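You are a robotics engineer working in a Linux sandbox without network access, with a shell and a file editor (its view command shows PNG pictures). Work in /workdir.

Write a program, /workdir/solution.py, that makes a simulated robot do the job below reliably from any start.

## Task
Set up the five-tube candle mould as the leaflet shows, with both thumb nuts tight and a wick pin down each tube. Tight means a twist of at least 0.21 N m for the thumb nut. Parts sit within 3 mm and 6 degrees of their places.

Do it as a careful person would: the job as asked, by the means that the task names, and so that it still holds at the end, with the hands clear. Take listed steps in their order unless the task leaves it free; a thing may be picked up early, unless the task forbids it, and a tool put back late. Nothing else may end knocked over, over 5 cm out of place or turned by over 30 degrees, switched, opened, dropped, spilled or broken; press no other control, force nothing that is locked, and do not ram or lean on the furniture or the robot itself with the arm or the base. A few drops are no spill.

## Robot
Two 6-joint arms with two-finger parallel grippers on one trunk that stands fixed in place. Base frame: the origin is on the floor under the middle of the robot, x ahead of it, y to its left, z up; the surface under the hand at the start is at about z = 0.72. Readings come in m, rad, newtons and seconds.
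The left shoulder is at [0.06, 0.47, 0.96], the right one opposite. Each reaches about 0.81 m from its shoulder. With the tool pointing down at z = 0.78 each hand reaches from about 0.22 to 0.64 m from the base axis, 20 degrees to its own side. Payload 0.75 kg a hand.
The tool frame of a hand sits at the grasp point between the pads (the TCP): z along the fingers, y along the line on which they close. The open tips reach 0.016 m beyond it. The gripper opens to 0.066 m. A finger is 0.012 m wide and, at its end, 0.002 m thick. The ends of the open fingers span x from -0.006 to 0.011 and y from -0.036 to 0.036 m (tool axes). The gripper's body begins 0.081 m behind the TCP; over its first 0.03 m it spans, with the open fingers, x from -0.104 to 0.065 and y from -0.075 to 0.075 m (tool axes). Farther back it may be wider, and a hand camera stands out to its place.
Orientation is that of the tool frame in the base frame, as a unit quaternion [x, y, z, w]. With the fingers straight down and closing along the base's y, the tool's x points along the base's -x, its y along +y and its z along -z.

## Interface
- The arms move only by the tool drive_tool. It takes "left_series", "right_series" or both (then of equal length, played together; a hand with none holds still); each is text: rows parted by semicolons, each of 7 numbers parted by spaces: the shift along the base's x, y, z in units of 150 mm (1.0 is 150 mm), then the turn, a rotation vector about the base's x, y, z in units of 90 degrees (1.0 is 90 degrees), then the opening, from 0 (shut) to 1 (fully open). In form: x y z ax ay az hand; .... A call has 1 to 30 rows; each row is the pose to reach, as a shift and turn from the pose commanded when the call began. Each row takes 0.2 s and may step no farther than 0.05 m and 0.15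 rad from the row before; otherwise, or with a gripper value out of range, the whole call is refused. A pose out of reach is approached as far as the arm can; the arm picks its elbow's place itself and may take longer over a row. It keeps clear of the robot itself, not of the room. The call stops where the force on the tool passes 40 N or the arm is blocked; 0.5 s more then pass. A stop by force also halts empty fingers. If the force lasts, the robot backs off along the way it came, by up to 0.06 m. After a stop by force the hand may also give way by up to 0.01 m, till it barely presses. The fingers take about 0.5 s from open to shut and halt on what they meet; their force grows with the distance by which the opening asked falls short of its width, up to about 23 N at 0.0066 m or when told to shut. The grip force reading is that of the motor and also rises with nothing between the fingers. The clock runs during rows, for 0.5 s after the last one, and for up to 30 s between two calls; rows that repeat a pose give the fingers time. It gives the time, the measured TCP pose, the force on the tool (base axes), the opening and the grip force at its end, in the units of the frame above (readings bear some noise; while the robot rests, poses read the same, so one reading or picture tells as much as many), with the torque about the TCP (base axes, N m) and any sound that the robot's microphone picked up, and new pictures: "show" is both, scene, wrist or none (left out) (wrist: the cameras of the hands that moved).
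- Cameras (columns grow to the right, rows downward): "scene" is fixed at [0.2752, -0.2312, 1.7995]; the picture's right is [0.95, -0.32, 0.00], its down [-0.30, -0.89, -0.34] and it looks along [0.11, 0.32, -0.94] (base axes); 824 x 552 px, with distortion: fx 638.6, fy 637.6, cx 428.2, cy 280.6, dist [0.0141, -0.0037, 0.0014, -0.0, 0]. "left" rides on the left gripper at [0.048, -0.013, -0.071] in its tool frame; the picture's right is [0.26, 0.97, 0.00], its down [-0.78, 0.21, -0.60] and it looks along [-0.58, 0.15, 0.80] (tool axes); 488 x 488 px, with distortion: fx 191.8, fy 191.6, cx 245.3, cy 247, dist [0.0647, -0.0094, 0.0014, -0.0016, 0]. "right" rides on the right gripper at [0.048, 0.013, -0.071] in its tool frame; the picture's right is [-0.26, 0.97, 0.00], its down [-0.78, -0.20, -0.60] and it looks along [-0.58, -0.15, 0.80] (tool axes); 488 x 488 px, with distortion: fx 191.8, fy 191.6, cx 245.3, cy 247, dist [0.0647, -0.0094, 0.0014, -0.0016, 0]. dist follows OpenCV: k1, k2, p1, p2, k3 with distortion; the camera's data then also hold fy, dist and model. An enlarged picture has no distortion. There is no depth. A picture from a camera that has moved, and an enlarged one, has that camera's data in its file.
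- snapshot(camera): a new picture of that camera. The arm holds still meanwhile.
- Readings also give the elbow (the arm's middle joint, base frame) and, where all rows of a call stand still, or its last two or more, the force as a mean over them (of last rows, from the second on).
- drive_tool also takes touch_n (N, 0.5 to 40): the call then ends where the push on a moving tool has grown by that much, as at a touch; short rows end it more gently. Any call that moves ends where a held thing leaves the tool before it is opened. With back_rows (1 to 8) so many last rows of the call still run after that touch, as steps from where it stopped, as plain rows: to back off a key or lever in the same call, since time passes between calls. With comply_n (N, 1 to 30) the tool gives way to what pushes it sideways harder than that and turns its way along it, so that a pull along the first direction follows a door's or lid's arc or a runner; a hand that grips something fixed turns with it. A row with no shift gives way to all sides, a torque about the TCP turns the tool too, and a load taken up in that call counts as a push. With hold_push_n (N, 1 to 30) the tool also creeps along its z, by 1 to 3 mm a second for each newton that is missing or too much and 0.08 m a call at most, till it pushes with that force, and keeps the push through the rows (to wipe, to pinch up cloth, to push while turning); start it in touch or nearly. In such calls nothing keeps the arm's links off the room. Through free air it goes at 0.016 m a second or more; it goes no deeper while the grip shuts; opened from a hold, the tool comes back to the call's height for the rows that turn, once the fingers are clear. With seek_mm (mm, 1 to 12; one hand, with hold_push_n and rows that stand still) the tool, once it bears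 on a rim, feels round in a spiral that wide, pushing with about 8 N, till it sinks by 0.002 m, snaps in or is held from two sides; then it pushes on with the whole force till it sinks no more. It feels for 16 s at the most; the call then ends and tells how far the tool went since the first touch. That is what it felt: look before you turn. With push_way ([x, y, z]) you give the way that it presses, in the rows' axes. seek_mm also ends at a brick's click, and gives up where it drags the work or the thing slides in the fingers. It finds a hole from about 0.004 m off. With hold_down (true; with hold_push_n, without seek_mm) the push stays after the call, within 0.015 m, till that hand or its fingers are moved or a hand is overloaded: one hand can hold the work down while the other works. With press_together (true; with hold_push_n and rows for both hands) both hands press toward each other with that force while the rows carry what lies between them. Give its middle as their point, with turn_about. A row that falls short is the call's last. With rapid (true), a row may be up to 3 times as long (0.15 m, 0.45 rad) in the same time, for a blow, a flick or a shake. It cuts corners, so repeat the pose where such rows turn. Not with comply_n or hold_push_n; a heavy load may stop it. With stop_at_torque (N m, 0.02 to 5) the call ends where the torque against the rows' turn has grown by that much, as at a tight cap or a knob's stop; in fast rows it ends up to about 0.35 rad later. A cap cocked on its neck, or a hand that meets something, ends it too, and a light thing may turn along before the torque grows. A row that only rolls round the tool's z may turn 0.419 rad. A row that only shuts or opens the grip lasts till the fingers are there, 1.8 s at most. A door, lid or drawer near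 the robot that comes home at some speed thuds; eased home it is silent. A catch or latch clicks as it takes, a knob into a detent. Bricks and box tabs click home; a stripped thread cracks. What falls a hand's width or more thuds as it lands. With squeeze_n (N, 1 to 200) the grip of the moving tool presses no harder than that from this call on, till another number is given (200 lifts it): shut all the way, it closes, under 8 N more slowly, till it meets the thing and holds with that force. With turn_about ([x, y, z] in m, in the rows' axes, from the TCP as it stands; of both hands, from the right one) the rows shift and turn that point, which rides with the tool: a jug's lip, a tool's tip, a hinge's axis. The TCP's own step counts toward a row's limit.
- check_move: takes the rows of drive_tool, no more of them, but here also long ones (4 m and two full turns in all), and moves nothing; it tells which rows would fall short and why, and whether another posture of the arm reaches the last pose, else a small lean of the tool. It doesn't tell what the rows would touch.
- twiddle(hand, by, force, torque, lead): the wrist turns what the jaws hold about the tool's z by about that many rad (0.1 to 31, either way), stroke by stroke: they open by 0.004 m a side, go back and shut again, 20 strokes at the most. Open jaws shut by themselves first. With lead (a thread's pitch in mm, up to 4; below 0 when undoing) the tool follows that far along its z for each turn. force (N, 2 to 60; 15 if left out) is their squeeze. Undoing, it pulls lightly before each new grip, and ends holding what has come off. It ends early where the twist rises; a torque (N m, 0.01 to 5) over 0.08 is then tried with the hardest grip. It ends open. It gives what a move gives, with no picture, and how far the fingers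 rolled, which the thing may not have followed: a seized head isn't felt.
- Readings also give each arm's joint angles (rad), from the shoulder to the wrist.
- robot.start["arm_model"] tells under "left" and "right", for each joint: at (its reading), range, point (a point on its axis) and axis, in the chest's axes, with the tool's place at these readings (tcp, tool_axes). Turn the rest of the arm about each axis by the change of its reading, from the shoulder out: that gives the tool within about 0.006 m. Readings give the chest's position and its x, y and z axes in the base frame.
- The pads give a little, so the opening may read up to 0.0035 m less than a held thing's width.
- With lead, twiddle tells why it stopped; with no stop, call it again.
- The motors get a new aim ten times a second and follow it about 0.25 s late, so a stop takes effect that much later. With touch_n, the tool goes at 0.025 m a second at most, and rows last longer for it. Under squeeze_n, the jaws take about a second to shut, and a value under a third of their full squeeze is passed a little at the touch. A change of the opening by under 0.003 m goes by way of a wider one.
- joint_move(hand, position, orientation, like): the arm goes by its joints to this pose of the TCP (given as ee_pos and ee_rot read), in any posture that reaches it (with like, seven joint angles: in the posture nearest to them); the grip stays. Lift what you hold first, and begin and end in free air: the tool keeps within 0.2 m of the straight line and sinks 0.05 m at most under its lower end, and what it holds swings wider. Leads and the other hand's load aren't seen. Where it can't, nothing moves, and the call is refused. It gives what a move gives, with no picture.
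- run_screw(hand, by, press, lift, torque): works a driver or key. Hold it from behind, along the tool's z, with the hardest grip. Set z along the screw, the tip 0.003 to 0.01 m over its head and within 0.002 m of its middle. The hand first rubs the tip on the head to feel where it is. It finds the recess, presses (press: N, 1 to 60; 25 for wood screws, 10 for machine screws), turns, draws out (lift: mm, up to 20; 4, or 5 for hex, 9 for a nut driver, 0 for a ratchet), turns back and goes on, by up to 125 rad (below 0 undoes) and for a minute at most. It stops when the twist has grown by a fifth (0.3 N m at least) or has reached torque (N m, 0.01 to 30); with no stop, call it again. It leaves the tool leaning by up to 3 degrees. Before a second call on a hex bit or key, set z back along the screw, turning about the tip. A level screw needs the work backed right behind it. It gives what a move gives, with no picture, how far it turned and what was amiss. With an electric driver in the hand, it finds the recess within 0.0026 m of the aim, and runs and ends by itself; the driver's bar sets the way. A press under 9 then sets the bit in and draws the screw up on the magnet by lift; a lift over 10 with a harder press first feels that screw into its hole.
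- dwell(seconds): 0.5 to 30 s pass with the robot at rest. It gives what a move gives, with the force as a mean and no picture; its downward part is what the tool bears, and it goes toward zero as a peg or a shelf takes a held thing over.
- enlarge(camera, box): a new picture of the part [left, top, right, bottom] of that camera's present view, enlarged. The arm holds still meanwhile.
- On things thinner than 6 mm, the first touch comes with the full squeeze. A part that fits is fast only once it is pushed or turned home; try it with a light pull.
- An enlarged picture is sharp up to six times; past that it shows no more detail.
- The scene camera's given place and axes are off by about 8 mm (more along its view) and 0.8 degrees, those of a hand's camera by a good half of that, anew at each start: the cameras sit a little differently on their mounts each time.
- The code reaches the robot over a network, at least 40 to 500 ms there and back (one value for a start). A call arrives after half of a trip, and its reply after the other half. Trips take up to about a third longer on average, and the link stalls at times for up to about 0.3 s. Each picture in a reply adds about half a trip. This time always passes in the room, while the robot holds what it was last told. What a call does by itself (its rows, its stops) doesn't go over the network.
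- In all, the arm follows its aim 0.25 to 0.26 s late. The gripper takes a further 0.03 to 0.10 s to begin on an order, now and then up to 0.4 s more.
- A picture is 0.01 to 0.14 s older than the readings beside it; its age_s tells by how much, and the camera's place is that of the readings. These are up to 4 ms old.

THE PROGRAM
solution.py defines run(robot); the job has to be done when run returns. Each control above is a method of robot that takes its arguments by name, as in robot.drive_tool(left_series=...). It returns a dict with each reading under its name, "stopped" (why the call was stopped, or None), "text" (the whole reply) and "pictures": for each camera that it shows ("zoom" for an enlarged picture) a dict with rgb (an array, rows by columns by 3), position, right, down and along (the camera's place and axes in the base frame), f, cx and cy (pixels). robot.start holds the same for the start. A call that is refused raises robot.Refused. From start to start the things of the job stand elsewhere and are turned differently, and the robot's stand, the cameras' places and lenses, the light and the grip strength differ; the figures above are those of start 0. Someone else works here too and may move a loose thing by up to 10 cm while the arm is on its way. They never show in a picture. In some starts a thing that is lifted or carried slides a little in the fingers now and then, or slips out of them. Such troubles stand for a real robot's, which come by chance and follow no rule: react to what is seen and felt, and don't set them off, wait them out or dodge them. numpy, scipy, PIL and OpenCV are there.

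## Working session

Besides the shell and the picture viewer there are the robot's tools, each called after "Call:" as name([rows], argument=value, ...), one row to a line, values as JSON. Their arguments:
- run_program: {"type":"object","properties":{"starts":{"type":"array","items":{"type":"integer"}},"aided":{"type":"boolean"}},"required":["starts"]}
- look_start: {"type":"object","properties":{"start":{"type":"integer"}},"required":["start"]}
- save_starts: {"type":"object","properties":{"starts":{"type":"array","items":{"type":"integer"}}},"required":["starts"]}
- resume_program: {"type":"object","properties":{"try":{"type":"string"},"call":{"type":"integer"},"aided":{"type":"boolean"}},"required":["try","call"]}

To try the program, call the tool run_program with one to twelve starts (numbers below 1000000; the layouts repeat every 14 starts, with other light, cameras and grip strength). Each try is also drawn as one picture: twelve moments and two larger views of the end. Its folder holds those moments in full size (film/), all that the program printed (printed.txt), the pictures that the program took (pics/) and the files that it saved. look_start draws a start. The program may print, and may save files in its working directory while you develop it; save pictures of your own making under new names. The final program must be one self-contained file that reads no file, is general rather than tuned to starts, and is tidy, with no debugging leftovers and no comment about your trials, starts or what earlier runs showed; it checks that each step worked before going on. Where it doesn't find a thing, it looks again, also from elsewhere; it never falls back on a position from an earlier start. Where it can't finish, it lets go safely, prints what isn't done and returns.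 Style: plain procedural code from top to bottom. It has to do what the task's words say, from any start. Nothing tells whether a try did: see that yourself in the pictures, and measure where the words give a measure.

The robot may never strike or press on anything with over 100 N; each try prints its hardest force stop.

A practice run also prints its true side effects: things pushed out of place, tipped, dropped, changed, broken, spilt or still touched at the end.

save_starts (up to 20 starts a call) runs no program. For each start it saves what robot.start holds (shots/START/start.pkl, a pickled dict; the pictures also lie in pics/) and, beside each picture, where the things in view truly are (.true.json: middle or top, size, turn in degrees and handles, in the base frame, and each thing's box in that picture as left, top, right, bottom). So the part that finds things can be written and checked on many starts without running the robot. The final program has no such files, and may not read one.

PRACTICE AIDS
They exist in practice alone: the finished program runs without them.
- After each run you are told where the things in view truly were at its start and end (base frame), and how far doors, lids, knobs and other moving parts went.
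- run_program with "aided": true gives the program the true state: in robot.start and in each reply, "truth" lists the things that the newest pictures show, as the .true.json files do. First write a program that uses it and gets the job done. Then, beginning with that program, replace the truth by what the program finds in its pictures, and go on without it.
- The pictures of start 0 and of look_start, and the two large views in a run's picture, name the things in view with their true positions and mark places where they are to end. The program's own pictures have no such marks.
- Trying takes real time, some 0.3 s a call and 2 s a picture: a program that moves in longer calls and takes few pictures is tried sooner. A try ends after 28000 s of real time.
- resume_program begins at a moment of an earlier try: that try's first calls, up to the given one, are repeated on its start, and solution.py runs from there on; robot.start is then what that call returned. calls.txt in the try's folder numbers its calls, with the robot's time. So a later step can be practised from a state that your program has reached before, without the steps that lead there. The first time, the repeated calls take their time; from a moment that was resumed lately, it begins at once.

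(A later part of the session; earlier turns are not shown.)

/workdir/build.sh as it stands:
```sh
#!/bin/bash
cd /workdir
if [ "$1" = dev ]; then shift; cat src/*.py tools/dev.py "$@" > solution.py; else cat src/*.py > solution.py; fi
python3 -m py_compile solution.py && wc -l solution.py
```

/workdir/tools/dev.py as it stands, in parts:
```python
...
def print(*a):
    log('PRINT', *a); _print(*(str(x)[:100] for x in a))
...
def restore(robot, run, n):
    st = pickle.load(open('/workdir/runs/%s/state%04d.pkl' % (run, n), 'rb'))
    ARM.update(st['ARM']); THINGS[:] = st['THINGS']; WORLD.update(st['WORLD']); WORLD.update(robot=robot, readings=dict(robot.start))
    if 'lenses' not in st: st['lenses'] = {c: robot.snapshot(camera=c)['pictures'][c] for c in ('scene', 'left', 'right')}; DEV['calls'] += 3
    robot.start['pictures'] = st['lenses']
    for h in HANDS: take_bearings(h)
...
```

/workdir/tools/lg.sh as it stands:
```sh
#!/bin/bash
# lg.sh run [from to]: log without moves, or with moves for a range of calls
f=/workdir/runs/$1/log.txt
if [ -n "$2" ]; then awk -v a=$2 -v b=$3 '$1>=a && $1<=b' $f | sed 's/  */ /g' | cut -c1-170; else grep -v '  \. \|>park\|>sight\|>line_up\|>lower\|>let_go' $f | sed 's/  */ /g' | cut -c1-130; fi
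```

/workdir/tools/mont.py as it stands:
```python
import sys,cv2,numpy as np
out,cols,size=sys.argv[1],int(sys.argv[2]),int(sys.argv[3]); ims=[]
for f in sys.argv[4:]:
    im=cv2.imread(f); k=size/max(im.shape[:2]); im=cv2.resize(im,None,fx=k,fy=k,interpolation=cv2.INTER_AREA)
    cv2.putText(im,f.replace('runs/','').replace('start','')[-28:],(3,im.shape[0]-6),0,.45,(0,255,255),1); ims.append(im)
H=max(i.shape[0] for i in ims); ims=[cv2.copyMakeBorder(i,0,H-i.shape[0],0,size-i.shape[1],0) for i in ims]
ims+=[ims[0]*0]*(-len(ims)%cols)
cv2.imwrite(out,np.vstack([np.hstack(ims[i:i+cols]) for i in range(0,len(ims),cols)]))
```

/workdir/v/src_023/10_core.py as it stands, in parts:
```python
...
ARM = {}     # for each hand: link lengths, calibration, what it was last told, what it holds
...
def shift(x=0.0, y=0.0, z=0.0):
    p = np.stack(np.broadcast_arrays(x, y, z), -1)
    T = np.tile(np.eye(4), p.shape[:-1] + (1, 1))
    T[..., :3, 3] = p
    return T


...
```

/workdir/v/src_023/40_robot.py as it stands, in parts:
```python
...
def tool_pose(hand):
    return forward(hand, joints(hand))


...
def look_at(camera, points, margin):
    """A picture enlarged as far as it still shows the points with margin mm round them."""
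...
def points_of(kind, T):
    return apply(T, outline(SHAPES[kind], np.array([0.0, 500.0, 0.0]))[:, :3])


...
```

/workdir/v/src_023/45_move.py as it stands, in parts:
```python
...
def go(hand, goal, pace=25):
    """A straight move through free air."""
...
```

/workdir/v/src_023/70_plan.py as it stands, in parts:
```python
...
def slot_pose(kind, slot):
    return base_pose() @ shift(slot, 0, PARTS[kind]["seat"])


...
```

Call:
resume_program(try="023_start71", call=1000, aided=true)

```text
start 71: the program ran to its end; ended at 1665 s after 18 calls; force stops 0; side effects: none; picture: runs/024_start71/film.png
truly, at the start (base frame, m): mould base middle [0.341, 0.014, 0.794], turned -98.0 degrees; tip seal middle [0.43, 0.258, 0.735], turned -178.0 degrees; mould tube middle [0.392, 0.485, 0.76], turned -25.0 degrees; wick pin middle [0.442, -0.114, 0.785], turned -79.0 degrees; tip seal middle [0.464, 0.339, 0.735], turned 92.0 degrees; mould tube middle [0.467, 0.075, 0.76], turned -100.0 degrees; wick pin middle [0.452, -0.163, 0.785], turned -79.0 degrees; tip seal middle [0.666, 0.383, 0.735], turned -15.0 degrees; mould tube middle [0.285, 0.289, 0.76], turned 0.0 degrees; wick pin middle [0.461, -0.213, 0.785], turned -79.0 degrees; tip seal middle [0.246, 0.15, 0.735], turned 163.0 degrees; mould tube middle [0.498, 0.475, 0.76], turned 56.0 degrees; wick pin middle [0.496, -0.13, 0.785], turned -79.0 degrees; tip seal middle [0.459, 0.198, 0.735], turned -1.0 degrees; mould tube middle [0.366, 0.375, 0.76], turned 149.0 degrees; wick pin middle [0.505, -0.179, 0.785], turned -79.0 degrees
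truly, at the end (base frame, m): mould base middle [0.339, 0.012, 0.794], turned -99.0 degrees; tip seal middle [0.339, 0.011, 0.745], turned 152.0 degrees; mould tube middle [0.352, 0.09, 0.788], turned -102.0 degrees; wick pin middle [0.442, -0.114, 0.785], turned -79.0 degrees; tip seal middle [0.345, 0.051, 0.745], turned 50.0 degrees; mould tube middle [0.326, -0.068, 0.788], turned -139.0 degrees; wick pin middle [0.452, -0.163, 0.785], turned -79.0 degrees; tip seal middle [0.351, 0.09, 0.745], turned 45.0 degrees; mould tube middle [0.333, -0.029, 0.788], turned -121.0 degrees; wick pin middle [0.461, -0.213, 0.785], turned -79.0 degrees; tip seal middle [0.327, -0.068, 0.745], turned -91.0 degrees; mould tube middle [0.345, 0.051, 0.788], turned -25.0 degrees; wick pin middle [0.496, -0.13, 0.785], turned -79.0 degrees; tip seal middle [0.333, -0.028, 0.745], turned -36.0 degrees; mould tube middle [0.339, 0.011, 0.788], turned 109.0 degrees; wick pin middle [0.348, 0.091, 0.892], turned -35.0 degrees
~~~~~~~~~~~~~~~~^^^^^^^
  File "solution.py", line 2143, in main
    go(h, shift(z=5) @ tool_pose(h), 4)
    ~~^^^^^^^^^^^^^^^^^^^^^^^^^^^^^^^^^
  File "solution.py", line 665, in go
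    raise Trouble("the %s arm was stopped: %s" % (hand, stopped))
<run_path>.Trouble: the right arm was stopped: stopped in row 2 (right hand): the held thing left the tool; the commanded pose is now the measured one

real 32 cpu 1 sim 1665
```

```bash
cd /workdir && tools/lg.sh 024_start71 0 30 | head -14 | cut -c1-110; ls runs/024_start71/s*.jpg; python3 tools/mont.py v/m.jpg 3 450 runs/024_start71/s?.jpg
```

```text
 5 1652.1 . dr r [349.3 88.6 951.8] e [-0.2 -1.8 -6.8] [-0.7 0.1 -0.1] F [ -6. -10. 0.] Mz 0.11 g 12.1 f 32 
 7 1653.8 . dr r [348.6 86.9 951.9] e [-0.7 -1.7 -5. ] [-0.6 0.3 -0.1] F [ -7. -11. -2.] Mz 0.1 g 12.1 f 32 
 8 1655.3 . dr r [348. 86.2 952.6] e [-0.5 -0.7 -4.3] [-0.5 0.1 0.1] F [ -8. -12. -5.] Mz 0.12 g 12.1 f 32 
 10 1657.0 . dr r [347.9 85.6 954.7] e [-0.2 -0.6 -2.9] [-0.3 0.1 -0. ] F [ -8. -13. -6.] Mz 0.09 g 12.1 f 33 
 11 1658.6 . dr r [348.1 84.5 957.5] e [ 0.2 -1.1 -2.2] [-0.5 0.1 -0.1] F [-10. -16. -9.] Mz -0.16 g 12.2 f 33
 13 1660.4 . dr r [347.9 85.1 962.5] e [-0.1 0.7 -0.1] [0.1 0.1 0. ] F [-10. -18. -8.] Mz 0.06 g 12.1 f 33 
 14 1661.9 . dr r [347.9 85. 965.9] e [-0.1 -0.2 -1.6] [-0.1 0.1 -0. ] F [-6. -9. -7.] Mz -0.1 g 12.1 f 33 
 16 1663.6 . dr r [347. 84.3 968.3] e [-0.9 -0.7 -2.6] [-0.2 0.2 0.1] F [-10. -17. -11.] Mz 0.06 g 11.9 f 32 
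 17 1664.6 . dr r [348.1 86.2 975.7] e [1.1 2. 2.4] [ 0.8 -0.4 0. ] F [4. 4. 3.] Mz 0.0 g 0.1 f 26 stopped in 
 17 1664.6 Traceback (most recent call last):
 17 1664.6 CAL left [-1.15 -0.04 -0.2 3.87 0.11 2.06] [ 1.43 3.19 0.02 -0.08 0.42 0.03]
 17 1664.6 CAL right [ 0.12 0.1 -0.28 -1.09 1.18 1.88] [-4.94 0.03 0.48 0.37 -0.13 0.09]
 17 1664.6 THING base 0 [339.6 8. 720.8 0. 0. 81.3] [0. 0. 0. 0. 0. 0.]
 17 1664.6 THING trough 0 [339.6 8. 823.4 0. 0. 81.3] [ 0. 0. 102.6 0. 0. 0. ]
runs/024_start71/s0.jpg
runs/024_start71/s1.jpg
runs/024_start71/s3.jpg
runs/024_start71/s5.jpg
runs/024_start71/s7.jpg
```

View /workdir/v/m.jpg

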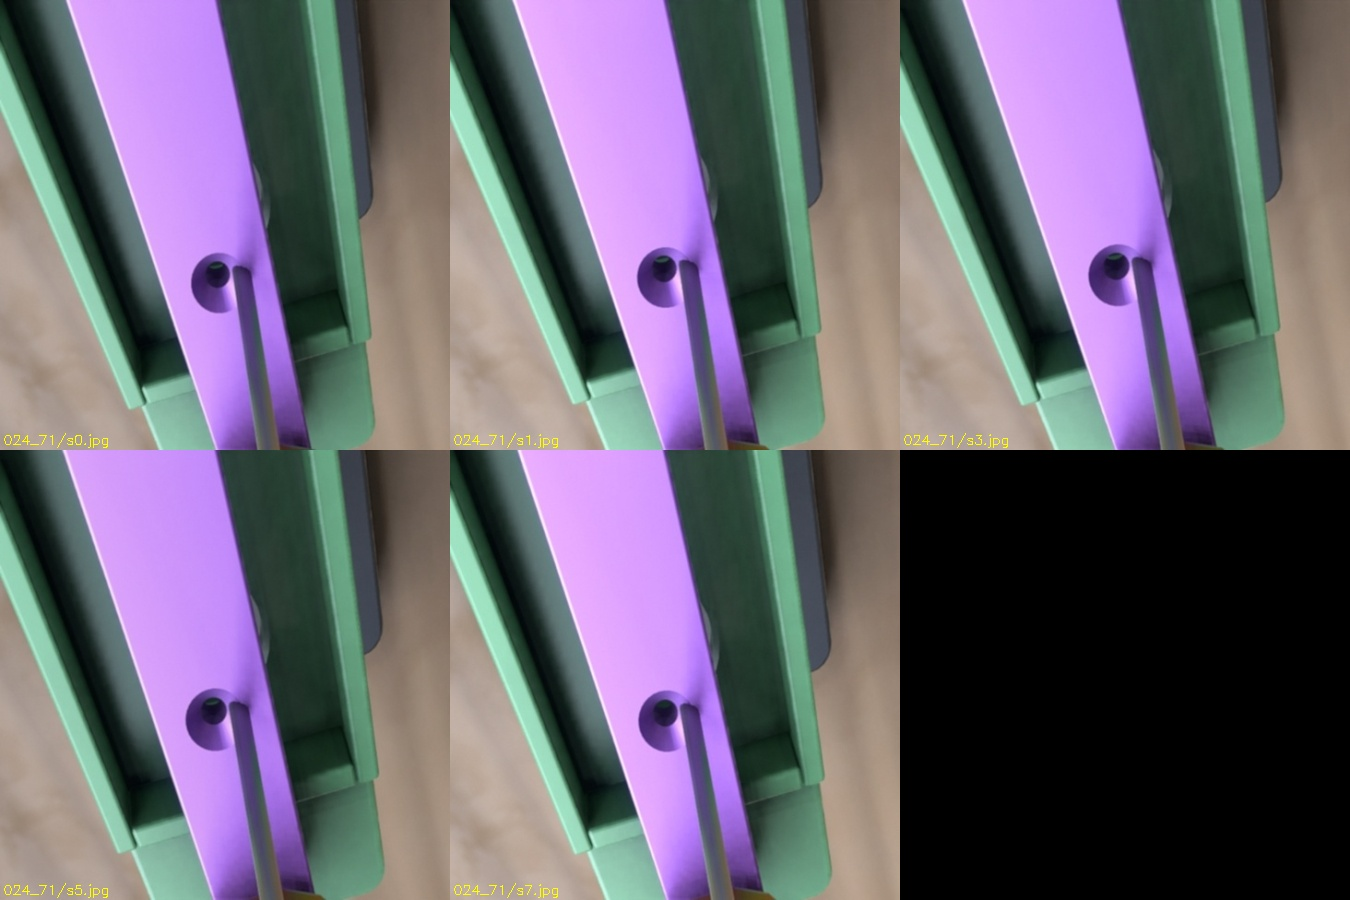

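```bash
cd /workdir; cat > exp/e8.py <<'E'
def main(robot):
    restore(robot, '023_start71', 971)
    h = 'right'; ARM[h]['gap'] = 0; ARM[h]['parked'] = False
    def shot(n):
        pic = look_at(h, points_of('pin', shift(z=80) @ slot_pose('pin', 80))[:, :] * [1, 1, 0] + [0, 0, 855], 25)
        cv2.imwrite('s%d.jpg' % n, pic['rgb'][..., ::-1])
    shot(0)
    for i in range(1, 10):
        go(h, shift(x=2.5, y=-0.4, z=0.5) @ tool_pose(h), 4)
        if i % 2: shot(i)
E
./build.sh dev exp/e8.py
```

```text
2144 solution.py
```

Call:
resume_program(try="023_start71", call=1027, aided=true)

```text
start 71: the program ran to its end; ended at 1716 s after 19 calls; force stops 0; side effects: tm pin4 is still touched; tm bar is still touched; picture: runs/025_start71/film.png
truly, at the start (base frame, m): mould base middle [0.341, 0.014, 0.794], turned -98.0 degrees; tip seal middle [0.43, 0.258, 0.735], turned -178.0 degrees; mould tube middle [0.392, 0.485, 0.76], turned -25.0 degrees; wick pin middle [0.442, -0.114, 0.785], turned -79.0 degrees; tip seal middle [0.464, 0.339, 0.735], turned 92.0 degrees; mould tube middle [0.467, 0.075, 0.76], turned -100.0 degrees; wick pin middle [0.452, -0.163, 0.785], turned -79.0 degrees; tip seal middle [0.666, 0.383, 0.735], turned -15.0 degrees; mould tube middle [0.285, 0.289, 0.76], turned 0.0 degrees; wick pin middle [0.461, -0.213, 0.785], turned -79.0 degrees; tip seal middle [0.246, 0.15, 0.735], turned 163.0 degrees; mould tube middle [0.498, 0.475, 0.76], turned 56.0 degrees; wick pin middle [0.496, -0.13, 0.785], turned -79.0 degrees; tip seal middle [0.459, 0.198, 0.735], turned -1.0 degrees; mould tube middle [0.366, 0.375, 0.76], turned 149.0 degrees; wick pin middle [0.505, -0.179, 0.785], turned -79.0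 degrees
truly, at the end (base frame, m): mould base middle [0.339, 0.011, 0.794], turned -99.0 degrees; tip seal middle [0.339, 0.011, 0.745], turned 152.0 degrees; mould tube middle [0.352, 0.09, 0.788], turned -102.0 degrees; wick pin middle [0.442, -0.114, 0.785], turned -79.0 degrees; tip seal middle [0.345, 0.051, 0.745], turned 50.0 degrees; mould tube middle [0.327, -0.068, 0.788], turned -139.0 degrees; wick pin middle [0.452, -0.163, 0.785], turned -79.0 degrees; tip seal middle [0.352, 0.09, 0.745], turned 45.0 degrees; mould tube middle [0.333, -0.029, 0.788], turned -121.0 degrees; wick pin middle [0.461, -0.213, 0.785], turned -79.0 degrees; tip seal middle [0.327, -0.068, 0.745], turned -91.0 degrees; mould tube middle [0.345, 0.051, 0.788], turned -25.0 degrees; wick pin middle [0.496, -0.13, 0.785], turned -79.0 degrees; tip seal middle [0.333, -0.028, 0.745], turned -36.0 degrees; mould tube middle [0.339, 0.011, 0.788], turned 109.0 degrees; wick pin middle [0.348, 0.09, 0.89], turned -19.0 degrees
real 38 cpu 1 sim 1715
```

```bash
cd /workdir; tools/lg.sh 025_start71 0 30 | head -9 | cut -c1-110; python3 tools/mont.py v/m.jpg 3 350 runs/025_start71/s?.jpg
```

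```text
 5 1707.2 . dr r [347.6 90.5 874.3] e [-2.3 0.3 -0.6] [-0.1 0.3 0.1] F [-10. -12. 6.] Mz -0.06 g 2.1 f 34 
 7 1708.3 . dr r [348.3 91.6 874.1] e [-1.9 1.5 -0.6] [-0.2 0.1 0.1] F [-11. -12. 6.] Mz -0.08 g 2.1 f 33 
 8 1709.2 . dr r [348.4 92.2 874.1] e [-2.4 1. -0.6] [-0.1 0.1 0.3] F [-13. -12. 5.] Mz -0.1 g 2.1 f 34 
 10 1710.4 . dr r [348.3 93. 874.4] e [-2.6 1.1 -0.1] [ 0.1 -0. 0.2] F [-11. -11. 4.] Mz -0.12 g 2.1 f 33 
 11 1711.3 . dr r [348.4 94. 874.2] e [-2.4 1.4 -0.7] [-0.2 0.2 0.3] F [-13. -13. 4.] Mz -0.11 g 1.7 f 33 
 13 1712.4 . dr r [348.7 96.5 874.3] e [-2.2 2.9 -0.4] [0.5 0. 0.1] F [-11. -7. 4.] Mz -0.04 g 0.0 f 31 
 14 1713.3 . dr r [349. 97.2 874.3] e [-2.2 1.1 -0.5] [-0. 0. 0.2] F [-10. -7. 1.] Mz -0.12 g 0.0 f 30 
 16 1714.4 . dr r [349.2 97.7 874.3] e [-2.3 0.9 -0.5] [-0.1 0.1 0.2] F [-13. -8. 4.] Mz -0.09 g 0.0 f 29 
 17 1715.3 . dr r [349.5 98. 874.2] e [-2.2 0.6 -0.6] [-0.1 0.1 0.2] F [-13. -6. 0.] Mz -0.16 g 0.0 f 29 
```

View /workdir/v/m.jpg

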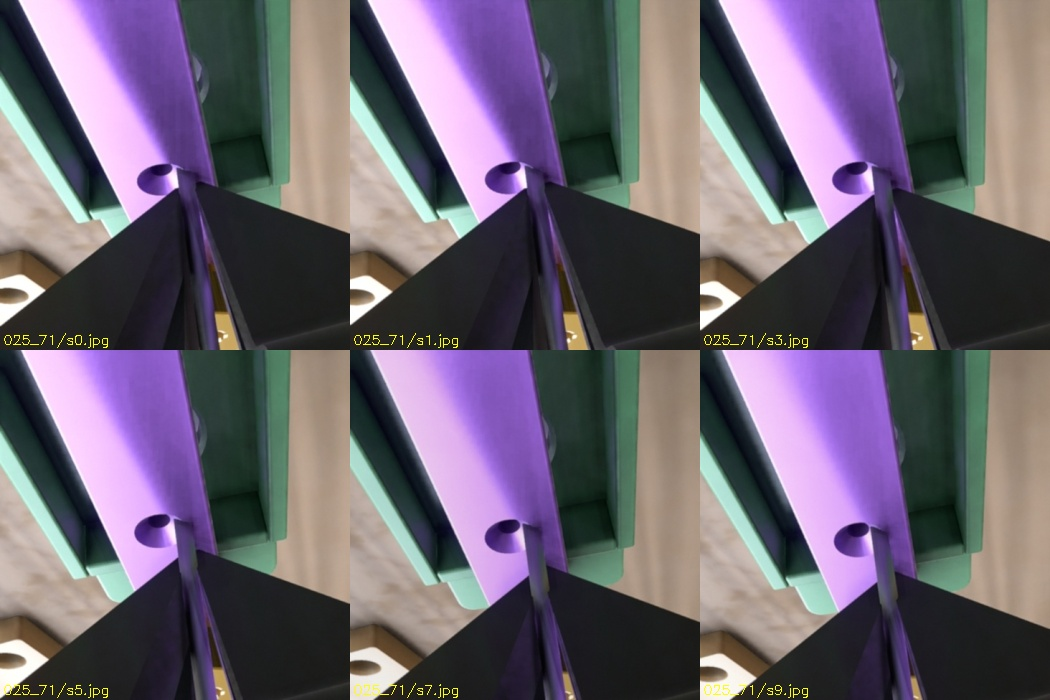

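```bash
cd /workdir; tools/lg.sh 023_start73 187 200 | grep -v ">sight_h\|>park\|fit" | cut -c1-150 | tail -8; tools/lg.sh 023_start73 | awk '$1>=196 && $1<=258' | grep -E "look_closer|STOCK gone .*@" | cut -c1-80 | head; grep TRUE runs/023_start73/log.txt | grep -i "seal\|tube" | cut -c1-100; ls runs/023_start73/o*.jpg | head -4; ls runs/023_start73/pics | sed -n '60,85p' | tr '\n' ' '; echo; grep TRUE runs/023_start75/log.txt | grep -i "pin" | cut -c1-100;  tools/lg.sh 023_start75 | awk '$1>=600' | grep -E "PRINT|STEP|stand_up|drag_out" | cut -c1-90 | head -36
```

```text
 193 353.7 . dr r [238.1 31.5 775.8] e [-0.2 -1.9 -2.2] [-0.3 0.1 -0.1] F [ -4. -13. 2.] Mz -0.05 g 40.1 f 0 
 194 353.7 >line_up right [238.5 33.4 756.4]/16 ([ 3. 0. 10.]) 0 1.00 [0. 0. 1.]
 195 355.5 . dr r [238.8 33.6 766.4] e [ 0.2 0.2 -0. ] [-0.3 0.1 -0.3] F [ -6. -12. 3.] Mz -0.07 g 40.1 f 0 
 196 357.1 . dr r [239.3 35.3 757.8] e [0.6 1.6 1.2] [ 0.2 -0.2 0. ] F [-3. -6. 4.] Mz -0.08 g 40.1 f 0 
 197 358.0 . dr r [239.1 35. 757.8] e [ 0.4 1.2 -0.2] [ 0.5 -0.2 0.3] F [-1. -4. 2.] Mz -0.15 g 40.1 f 0 
 198 358.8 . dr r [238.1 33.6 757.9] e [-0.5 -0.1 -0.1] [-0.1 0.1 -0. ] F [-2. -4. 2.] Mz -0.1 g 40.1 f 0 
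 199 359.6 . dr r [238.1 33.6 757.8] e [-0. -0. 0.9] [-0. 0. -0.] F [-3. -7. 3.] Mz -0.05 g 40.1 f 0 
 200 360.9 . dr r [238. 33.6 758.1] e [-0.1 0. 1.2] [-0.1 0. 0. ] F [-2. -8. 3.] Mz -0.09 g 17.6 f 33 
 213 370.5 >look_closer [245.13 41.83 734.54] 59.52
 215 382.9 >look_closer [ 433.55 -122.64 752.87] 59.52
 218 390.3 >look_closer [253.76 46.35 736.33] 59.52
 221 397.6 >look_closer [238.69 33.51 736.41] 59.52
 223 399.3 >look_closer [437.34 -43.49 795.43] 185.00
 226 406.8 >look_closer [300. 130. 719.75] 170
 229 416.3 >look_closer [ 300. -130. 719.75] 170
 232 424.1 >look_closer [470. 130. 719.75] 170
 235 433.4 >look_closer [ 470. -130. 719.75] 170
 238 443.7 >look_closer [300. 380. 719.75] 170
 810 2018.1 TRUE tip seal [0.438, -0.042, 0.745] 129.0 0
 810 2018.1 TRUE mould tube [0.297, 0.032, 0.76] -34.0 0
 810 2018.1 TRUE tip seal [0.251, 0.044, 0.739] -28.0 45
 810 2018.1 TRUE mould tube [0.449, 0.211, 0.76] 138.0 0
 810 2018.1 TRUE tip seal [0.437, -0.082, 0.745] 172.0 0
 810 2018.1 TRUE mould tube [0.685, 0.277, 0.76] -177.0 0
 810 2018.1 TRUE tip seal [0.441, 0.038, 0.745] 28.0 0
 810 2018.1 TRUE mould tube [0.538, 0.216, 0.764] -37.0 0
 810 2018.1 TRUE tip seal [0.44, -0.002, 0.745] 41.0 0
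 810 2018.1 TRUE mould tube [0.465, 0.358, 0.76] 135.0 0
runs/023_start73/o0058.jpg
runs/023_start73/o0213.jpg
runs/023_start73/o0268.jpg
runs/023_start73/o0323.jpg
053_zoom.png 056_zoom.json 056_zoom.png 059_zoom.json 059_zoom.png 063_zoom.json 063_zoom.png 064_scene.json 064_scene.png 065_zoom.json 065_zoom.png 066_zoom.json 066_zoom.png 067_zoom.json 067_zoom.png 068_zoom.json 068_zoom.png 069_zoom.json 069_zoom.png 070_zoom.json 070_zoom.png 071_zoom.json 071_zoom.png 072_zoom.json 072_zoom.png 076_zoom.json 
1919 3840.4 TRUE wick pin [0.337, -0.096, 0.81] -108.0 0
1919 3840.4 TRUE wick pin [0.324, -0.058, 0.81] -71.0 0
1919 3840.4 TRUE wick pin [0.31, -0.02, 0.81] -52.0 0
1919 3840.4 TRUE wick pin [0.351, -0.133, 0.81] -69.0 0
1919 3840.4 TRUE wick pin [0.681, -0.172, 0.724] -164.0 87
1919 3840.4 TRUE pin guide [0.337, -0.096, 0.844] 110.0 0
 610 1037.9 STEP bar
 613 1047.2 PRINT Setback: the bar is not where it was
 625 1069.6 STEP bar
 682 1140.7 STEP nut
 867 1492.3 STEP nut
 870 1501.4 >drag_out nut@[ 665. -117. 720.]
 896 1542.7 PRINT Setback: the pin has left the fingers
 951 1713.8 STEP nut
 954 1728.9 >drag_out nut@[ 665. -116. 720.]
1051 1926.7 STEP nut
1289 2429.9 STEP pin
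1338 2503.5 STEP pin
1381 2563.6 STEP pin
1425 2623.1 STEP pin
1468 2681.9 STEP pin
1468 2681.9 PRINT Setback: no pin is in sight
1513 2789.3 STEP pin
1513 2789.3 PRINT Setback: no pin is in sight
1557 2907.7 STEP pin
1557 2907.7 PRINT Setback: no pin is in sight
1601 3027.0 STEP pin
1601 3027.0 PRINT Setback: no pin is in sight
1645 3139.9 STEP pin
1645 3139.9 PRINT Setback: no pin is in sight
1689 3248.9 STEP pin
1689 3248.9 PRINT Setback: no pin is in sight
1733 3359.6 STEP pin
1733 3359.6 PRINT Setback: no pin is in sight
1777 3470.5 STEP pin
1777 3470.5 PRINT Setback: no pin is in sight
1798 3521.5 >stand_up pin@[ 573. -607. 571.]
1800 3527.2 PRINT Setback: the pin is not where it was
1823 3587.5 >stand_up pin@[ 572. -607. 571.]
1825 3593.6 PRINT Setback: the pin is not where it was
1871 3715.6 STEP pin
1871 3715.6 PRINT Setback: no pin is in sight
```

```bash
cd /workdir && tools/lg.sh 023_start73 200 203 | grep -v ">sight_h\|>park\|fit" | cut -c1-170 | head -5; tools/lg.sh 023_start75 884 897 | grep -v ">sight_h\|>park\|fit" | cut -c1-170 | tail -13; tools/lg.sh 023_start75 | awk '$1>=897 && $1<=951' | grep -E "look_closer|STOCK gone .*@" | cut -c1-80 | head -7; ls runs/023_start75/o*.jpg | sed -n 6,9p; python3 - <<'E'
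import glob,json,os
for r,lo in (('023_start73',74),('023_start75',0)):
    fs=sorted(glob.glob('/workdir/runs/%s/pics/*.png'%r)); print(len(fs), [os.path.basename(f) for f in fs if lo and lo<=int(os.path.basename(f)[:3])<lo+14])
E
python3 tools/mont.py v/m.jpg 3 500 runs/023_start73/pics/076_zoom.png runs/023_start73/pics/08[0-3]_zoom.png
```

```text
 200 360.9 . dr r [238. 33.6 758.1] e [-0.1 0. 1.2] [-0.1 0. 0. ] F [-2. -8. 3.] Mz -0.09 g 17.6 f 33 
 201 362.5 . dr r [237.6 32.4 778.8] e [-0.9 -1. -2.6] [-0.1 0.1 0.4] F [ 5. 14. -5.] Mz 0.07 g 0.2 f 26 
 201 362.5 PRINT Setback: the seal has left the fingers
 201 362.5 >survey
 202 363.8 . dr r [237.9 32. 779. ] e [-0.6 -1.5 -2.4] [-0.3 0. -0.1] F [ 5. 12. -4.] Mz 0.0 g 22.0 f 0 
 887 1532.7 . dr r [ 660.8 -120. 888.9] e [-0.7 0.7 4.8] [ 0.2 -0.3 -0.3] F [3. 2. 4.] Mz 0.03 g 11.6 f 27 
 888 1532.7 >line_up right [ 662.4 -119.9 861.5]/47 [[99.22 -3.33 97.27]] 14 1.00
 889 1534.1 . dr r [ 659.7 -119.6 881.3] e [-2.7 0.4 -4.2] [-0.4 0.2 0.5] F [-14. -7. 1.] Mz 0.03 g 11.6 f 27 
 890 1535.0 . dr r [ 663.1 -120.2 881.1] e [ 0.6 -0.3 0.5] [-0.1 0.2 -0.1] F [-14. -6. 2.] Mz 0.08 g 11.6 f 27 
 891 1536.5 . dr r [ 663.4 -119.3 877.9] e [0.3 1. 1.8] [ 0.4 -0. 0.1] F [-2. -0. 2.] Mz -0.01 g 11.6 f 27 
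 892 1537.3 . dr r [ 663.6 -119.6 877.6] e [0.5 0.1 0.3] [ 0.2 -0.1 -0.1] F [-1. 1. 2.] Mz -0.12 g 11.6 f 27 
 893 1538.1 . dr r [ 663.6 -119.9 877.2] e [ 0.5 -0.1 0.1] [-0. -0.2 -0.1] F [-1. -0. 3.] Mz -0.11 g 11.6 f 27 
 894 1539.0 . dr r [ 663.5 -119.9 876.9] e [ 0.5 -0.2 0. ] [ 0. -0.1 -0.1] F [2. 1. 2.] Mz -0.05 g 11.6 f 27 
 895 1540.8 . dr r [ 662.3 -120.3 862.6] e [-0.2 -0.3 1.1] [-0.2 0. 0. ] F [2. 0. 3.] Mz 0.03 g 11.6 f 27 
 896 1542.7 . dr r [ 662.6 -141.3 861.3] e [ 1.2 69.4 -0.2] [-0.3 -0. 0.1] F [-12. -5. 1.] Mz 0.02 g 0.0 f 8 stopped in row 7 (right hand): the held thing left the tool; 
 896 1542.7 PRINT Setback: the pin has left the fingers
 896 1542.7 >survey
 897 1543.9 . dr r [ 661.8 -141.2 860.6] e [ 0.4 69.4 -0.9] [-0.6 0.3 -0. ] F [-9. -4. 0.] Mz 0.13 g 22.4 f 0 
 908 1552.6 >look_closer [310.05 -19.11 810.74] 106.00
 910 1568.1 >look_closer [ 460.42 -581.2 724.23] 106.00
 912 1576.3 >look_closer [323.85 -56.46 810.65] 106.00
 914 1585.0 >look_closer [ 663.37 -117.05 811.28] 106.00
 916 1591.8 >look_closer [339.38 -93.32 794.95] 185.00
 918 1596.7 >look_closer [ 300. -130. 719.47] 170
 920 1602.0 >look_closer [300. 130. 719.47] 170
runs/023_start75/o0682.jpg
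runs/023_start75/o0908.jpg
runs/023_start75/o1016.jpg
runs/023_start75/o1254.jpg
359 ['076_zoom.png', '078_zoom.png', '085_zoom.png']
630 [][ WARN:0@0.014] global loadsave.cpp:275 findDecoder imread_('runs/023_start73/pics/08[0-3]_zoom.png'): can't open/read file: check file path/integrity
Traceback (most recent call last):
  File "/workdir/tools/mont.py", line 4, in <module>
    im=cv2.imread(f); k=size/max(im.shape[:2]); im=cv2.resize(im,None,fx=k,fy=k,interpolation=cv2.INTER_AREA)
                                 ^^^^^^^^
AttributeError: 'NoneType' object has no attribute 'shape'
```

View /workdir/v/m.jpg

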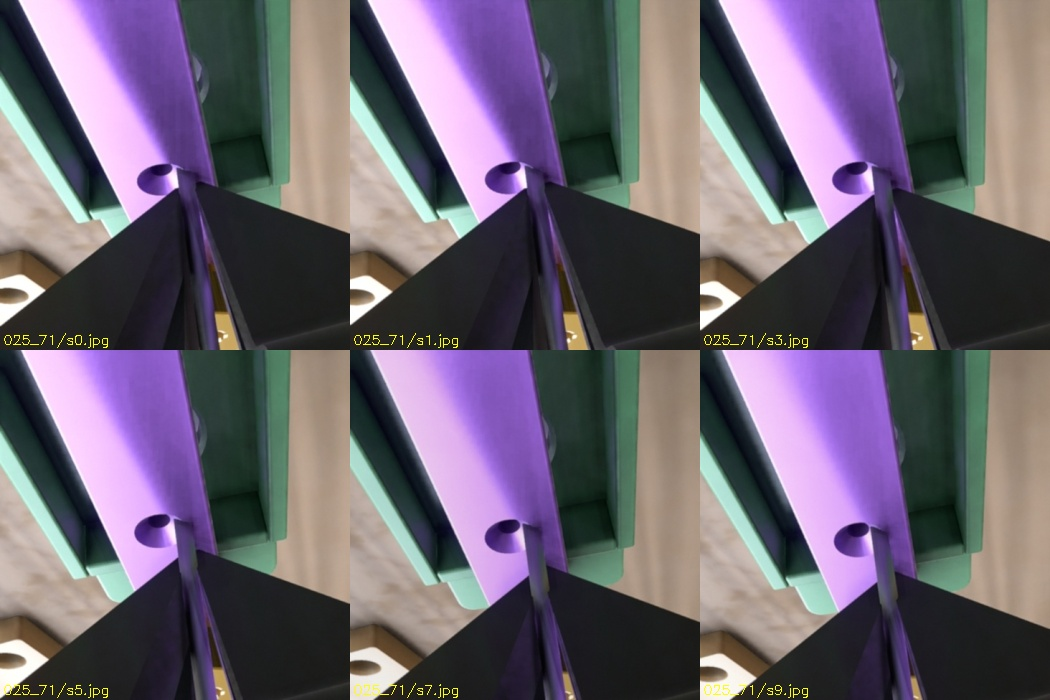

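```bash
cd /workdir && ls runs/023_start73/pics/*.png | sed -n '44,66p' | xargs -n1 basename | tr '\n' ' '; python3 tools/mont.py v/m.jpg 3 450 runs/023_start73/pics/{194,215,221}_zoom.png runs/023_start75/pics/{888,916}_zoom.png $(ls runs/023_start75/pics/92[4-9]_zoom.png | tail -1)
```

```text
078_zoom.png 085_zoom.png 089_zoom.png 091_zoom.png 092_zoom.png 112_zoom.png 117_zoom.png 119_zoom.png 127_zoom.png 130_zoom.png 132_zoom.png 133_zoom.png 150_zoom.png 155_zoom.png 157_zoom.png 163_zoom.png 166_zoom.png 168_zoom.png 169_zoom.png 181_zoom.png 186_zoom.png 188_zoom.png 196_zoom.png [ WARN:0@0.007] global loadsave.cpp:275 findDecoder imread_('runs/023_start73/pics/194_zoom.png'): can't open/read file: check file path/integrity
Traceback (most recent call last):
  File "/workdir/tools/mont.py", line 4, in <module>
    im=cv2.imread(f); k=size/max(im.shape[:2]); im=cv2.resize(im,None,fx=k,fy=k,interpolation=cv2.INTER_AREA)
                                 ^^^^^^^^
AttributeError: 'NoneType' object has no attribute 'shape'
```

```bash
cd /workdir && ls runs/023_start73/pics/*.png | sed -n '66,84p' | xargs -n1 basename | tr '\n' ' '; ls runs/023_start75/pics/{88,89,9[0-4]}?_*.png | xargs -n1 basename | tr '\n' ' '
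```

```text
196_zoom.png 199_zoom.png 201_zoom.png 202_zoom.png 217_zoom.png 223_zoom.png 225_zoom.png 237_scene.png 238_zoom.png 239_zoom.png 240_zoom.png 241_zoom.png 242_zoom.png 243_zoom.png 244_zoom.png 245_zoom.png 247_zoom.png 251_zoom.png 254_zoom.png 880_zoom.png 881_zoom.png 894_zoom.png 895_zoom.png 910_zoom.png 911_zoom.png 921_zoom.png 922_zoom.png 925_zoom.png 928_zoom.png 930_zoom.png 939_zoom.png 943_zoom.png 
```

```bash
cd /workdir && cat runs/023_start73/pics/247_zoom.json | cut -c1-300; echo; sed -n '213,216p' runs/023_start73/calls.txt; ls runs/023_start75/pics/*scene.png | xargs -n1 basename | sort -n | tr '\n' ' ' | cut -c1-260; cat src/40_robot.py | sed -n 60,148p
```

```text
{"position": [0.201, 0.1197, 1.0577], "right": [0.8223, 0.567, 0.049], "down": [0.4302, -0.6757, 0.5986], "along": [0.3725, -0.4711, -0.7995], "f": 1162.3, "cx": 302.5, "cy": 718.0, "age_s": 0.023}

213 372.3 s enlarge
214 382.9 s drive_tool
215 383.0 s enlarge
216 386.5 s drive_tool
000_scene.png 004_scene.png 068_scene.png 319_scene.png 561_scene.png 652_scene.png 665_scene.png 725_scene.png 956_scene.png 1066_scene.png 1308_scene.png 1534_scene.png 1578_scene.png 1622_scene.png 1666_scene.png 1710_scene.png 1754_scene.png 1798_scene.png
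                           "gap": FULL_GAP, "held": None, "parked": False}
        arm["aim"] = read_joints(hand)
        arm["mount"] = inv(forward(hand, arm["aim"])) @ camera_pose(start["pictures"][hand])


def limb(a, b, radius):
    corners = radius * np.array([(x, y, z) for x in (-1, 1) for y in (-1, 1) for z in (-1, 1)])
    return hull(np.vstack([a + corners, b + corners]))


def robot_screens(camera):
    """The parts of the robot that may hide something from a camera, as pose, solids and margin."""
    screens = []
    for hand in HANDS:
        elbow, wrist, tool = links(hand, joints(hand))
        solids = [hull(piece) for piece in hand_pieces(finger_gap(hand))]
        if camera == hand:
            screens.append((tool, solids[:4], 1.2))
        else:
            limbs = [limb(elbow[:3, 3], wrist[:3, 3], 32), limb(ARM[hand]["shoulder"], elbow[:3, 3], 36)]
            screens += [(tool, solids, 4), (np.eye(4), limbs, 4)]
    return screens


def enlarged(camera, box):
    data = call("enlarge", camera=camera, box=[int(round(v)) for v in box])["pictures"]["zoom"]
    pic = {"rgb": data["rgb"], "f": data["f"], "centre": np.array([data["cx"], data["cy"]]) - 0.5,
           "pose": WORLD["scene"], "screens": robot_screens(camera)}
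    if camera in HANDS:
        arm = ARM[camera]
        pic["read"] = inverse(camera, camera_pose(data) @ inv(arm["mount"]))
        pic["tool"] = forward(camera, pic["read"] + arm["offset"])
        pic["pose"] = hand_camera(camera, pic["read"])
    return pic


def lens_pixels(camera, points):
    """Where points lie in a camera's plain picture, and that picture's size."""
    lens = WORLD["robot"].start["pictures"][camera]
    pose = WORLD["scene"] if camera == "scene" else hand_camera(camera, read_joints(camera))
    Q = apply(inv(pose), points)
    xy = np.clip(Q[:, :2] / np.maximum(Q[:, 2:], 1.0), -1.4, 1.4)
    k1, k2 = lens.get("dist", (0, 0))[:2]
    r2 = (xy ** 2).sum(1, keepdims=True)
    return xy * (1 + k1 * r2 + k2 * r2 ** 2) * lens["f"] + [lens["cx"], lens["cy"]], np.array(lens["rgb"].shape[1::-1])


def look_at(camera, points, margin):
    """A picture enlarged as far as it still shows the points with margin mm round them."""
    around = margin * np.vstack([np.eye(3), -np.eye(3)])
    pixels, size = lens_pixels(camera, (np.reshape(points, (-1, 1, 3)) + around).reshape(-1, 3))
    pixels = np.clip(pixels, 0, size)
    half = size / 2 * np.clip((np.ptp(pixels, axis=0) / size).max(), 1 / 6, 1.0 if camera == "scene" else 0.72)
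    middle = np.clip((pixels.min(0) + pixels.max(0)) / 2, half, size - half)
    return enlarged(camera, np.r_[middle - half, middle + half])


def points_of(kind, T):
    return apply(T, outline(SHAPES[kind], np.array([0.0, 500.0, 0.0]))[:, :3])


def mosaic(camera, points, across):
    """One sharp picture of the points, joined from enlarged tiles that are brought to one exposure."""
    pixels, size = lens_pixels(camera, points)
    plain = call("snapshot", camera=camera)["pictures"][camera]["rgb"]
    span, tiles = size / across * 1.1, []
    for cell in np.unique(pixels * across // size, axis=0):
        if ((cell >= 0) & (cell < across)).all():
            corner = cell / (across - 1) * (size - span)
            left, top, right, bottom = np.r_[corner, corner + span].astype(int)
            tile = enlarged(camera, (left, top, right, bottom))
            gain = np.median(plain[top:bottom, left:right]) / max(np.median(tile["rgb"]), 1)
            tiles.append(dict(tile, rgb=cv2.convertScaleAbs(tile["rgb"], alpha=gain)))
    return joined(tiles)


def joined(tiles):
    f = np.mean([t["f"] for t in tiles])
    low = np.min([-t["centre"] * f / t["f"] for t in tiles], 0)
    high = np.max([(t["rgb"].shape[1::-1] - t["centre"]) * f / t["f"] for t in tiles], 0)
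    size = tuple(int(v) for v in high - low)
    rgb = np.zeros(size[::-1] + (3,), np.uint8)
    for t in tiles:
        M = np.c_[np.eye(2) * f / t["f"], -t["centre"] * f / t["f"] - low]
        covered = cv2.warpAffine(np.ones(t["rgb"].shape[:2], np.uint8), M, size, flags=cv2.INTER_NEAREST) > 0
        rgb[covered] = cv2.warpAffine(t["rgb"], M, size, flags=cv2.INTER_CUBIC, borderMode=cv2.BORDER_REPLICATE)[covered]
    return dict(tiles[-1], rgb=rgb, f=f, centre=-low)
```

```bash
cd /workdir && cat > tools/near.py <<'E'
# near.py run x y z from: pictures (number >= from) that show a point
import sys,glob,json,os,numpy as np
r=sys.argv[1];p=np.array(sys.argv[2:5],float)/1000;lo=int(sys.argv[5]);n=int(sys.argv[6]) if len(sys.argv)>6 else 6
o=[]
for f in sorted(glob.glob('/workdir/runs/%s/pics/*zoom.json'%r),key=lambda f:int(os.path.basename(f).split('_')[0])):
    if int(os.path.basename(f).split('_')[0])<lo: continue
    d=json.load(open(f));q=np.array([d['right'],d['down'],d['along']])@(p-d['position']);u=q[:2]/q[2]*d['f']+[d['cx'],d['cy']]
    if d['position'][2]<1.5 and q[2]>0 and (u>0).all() and (u<488).all(): o.append(f[:-4]+'png')
print(*o[:n])
E
python3 tools/mont.py v/m.jpg 4 380 $(python3 tools/near.py 023_start73 251 44 739 224 4) $(python3 tools/near.py 023_start75 681 -172 724 1020 8)
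```

```text
(no output)
```

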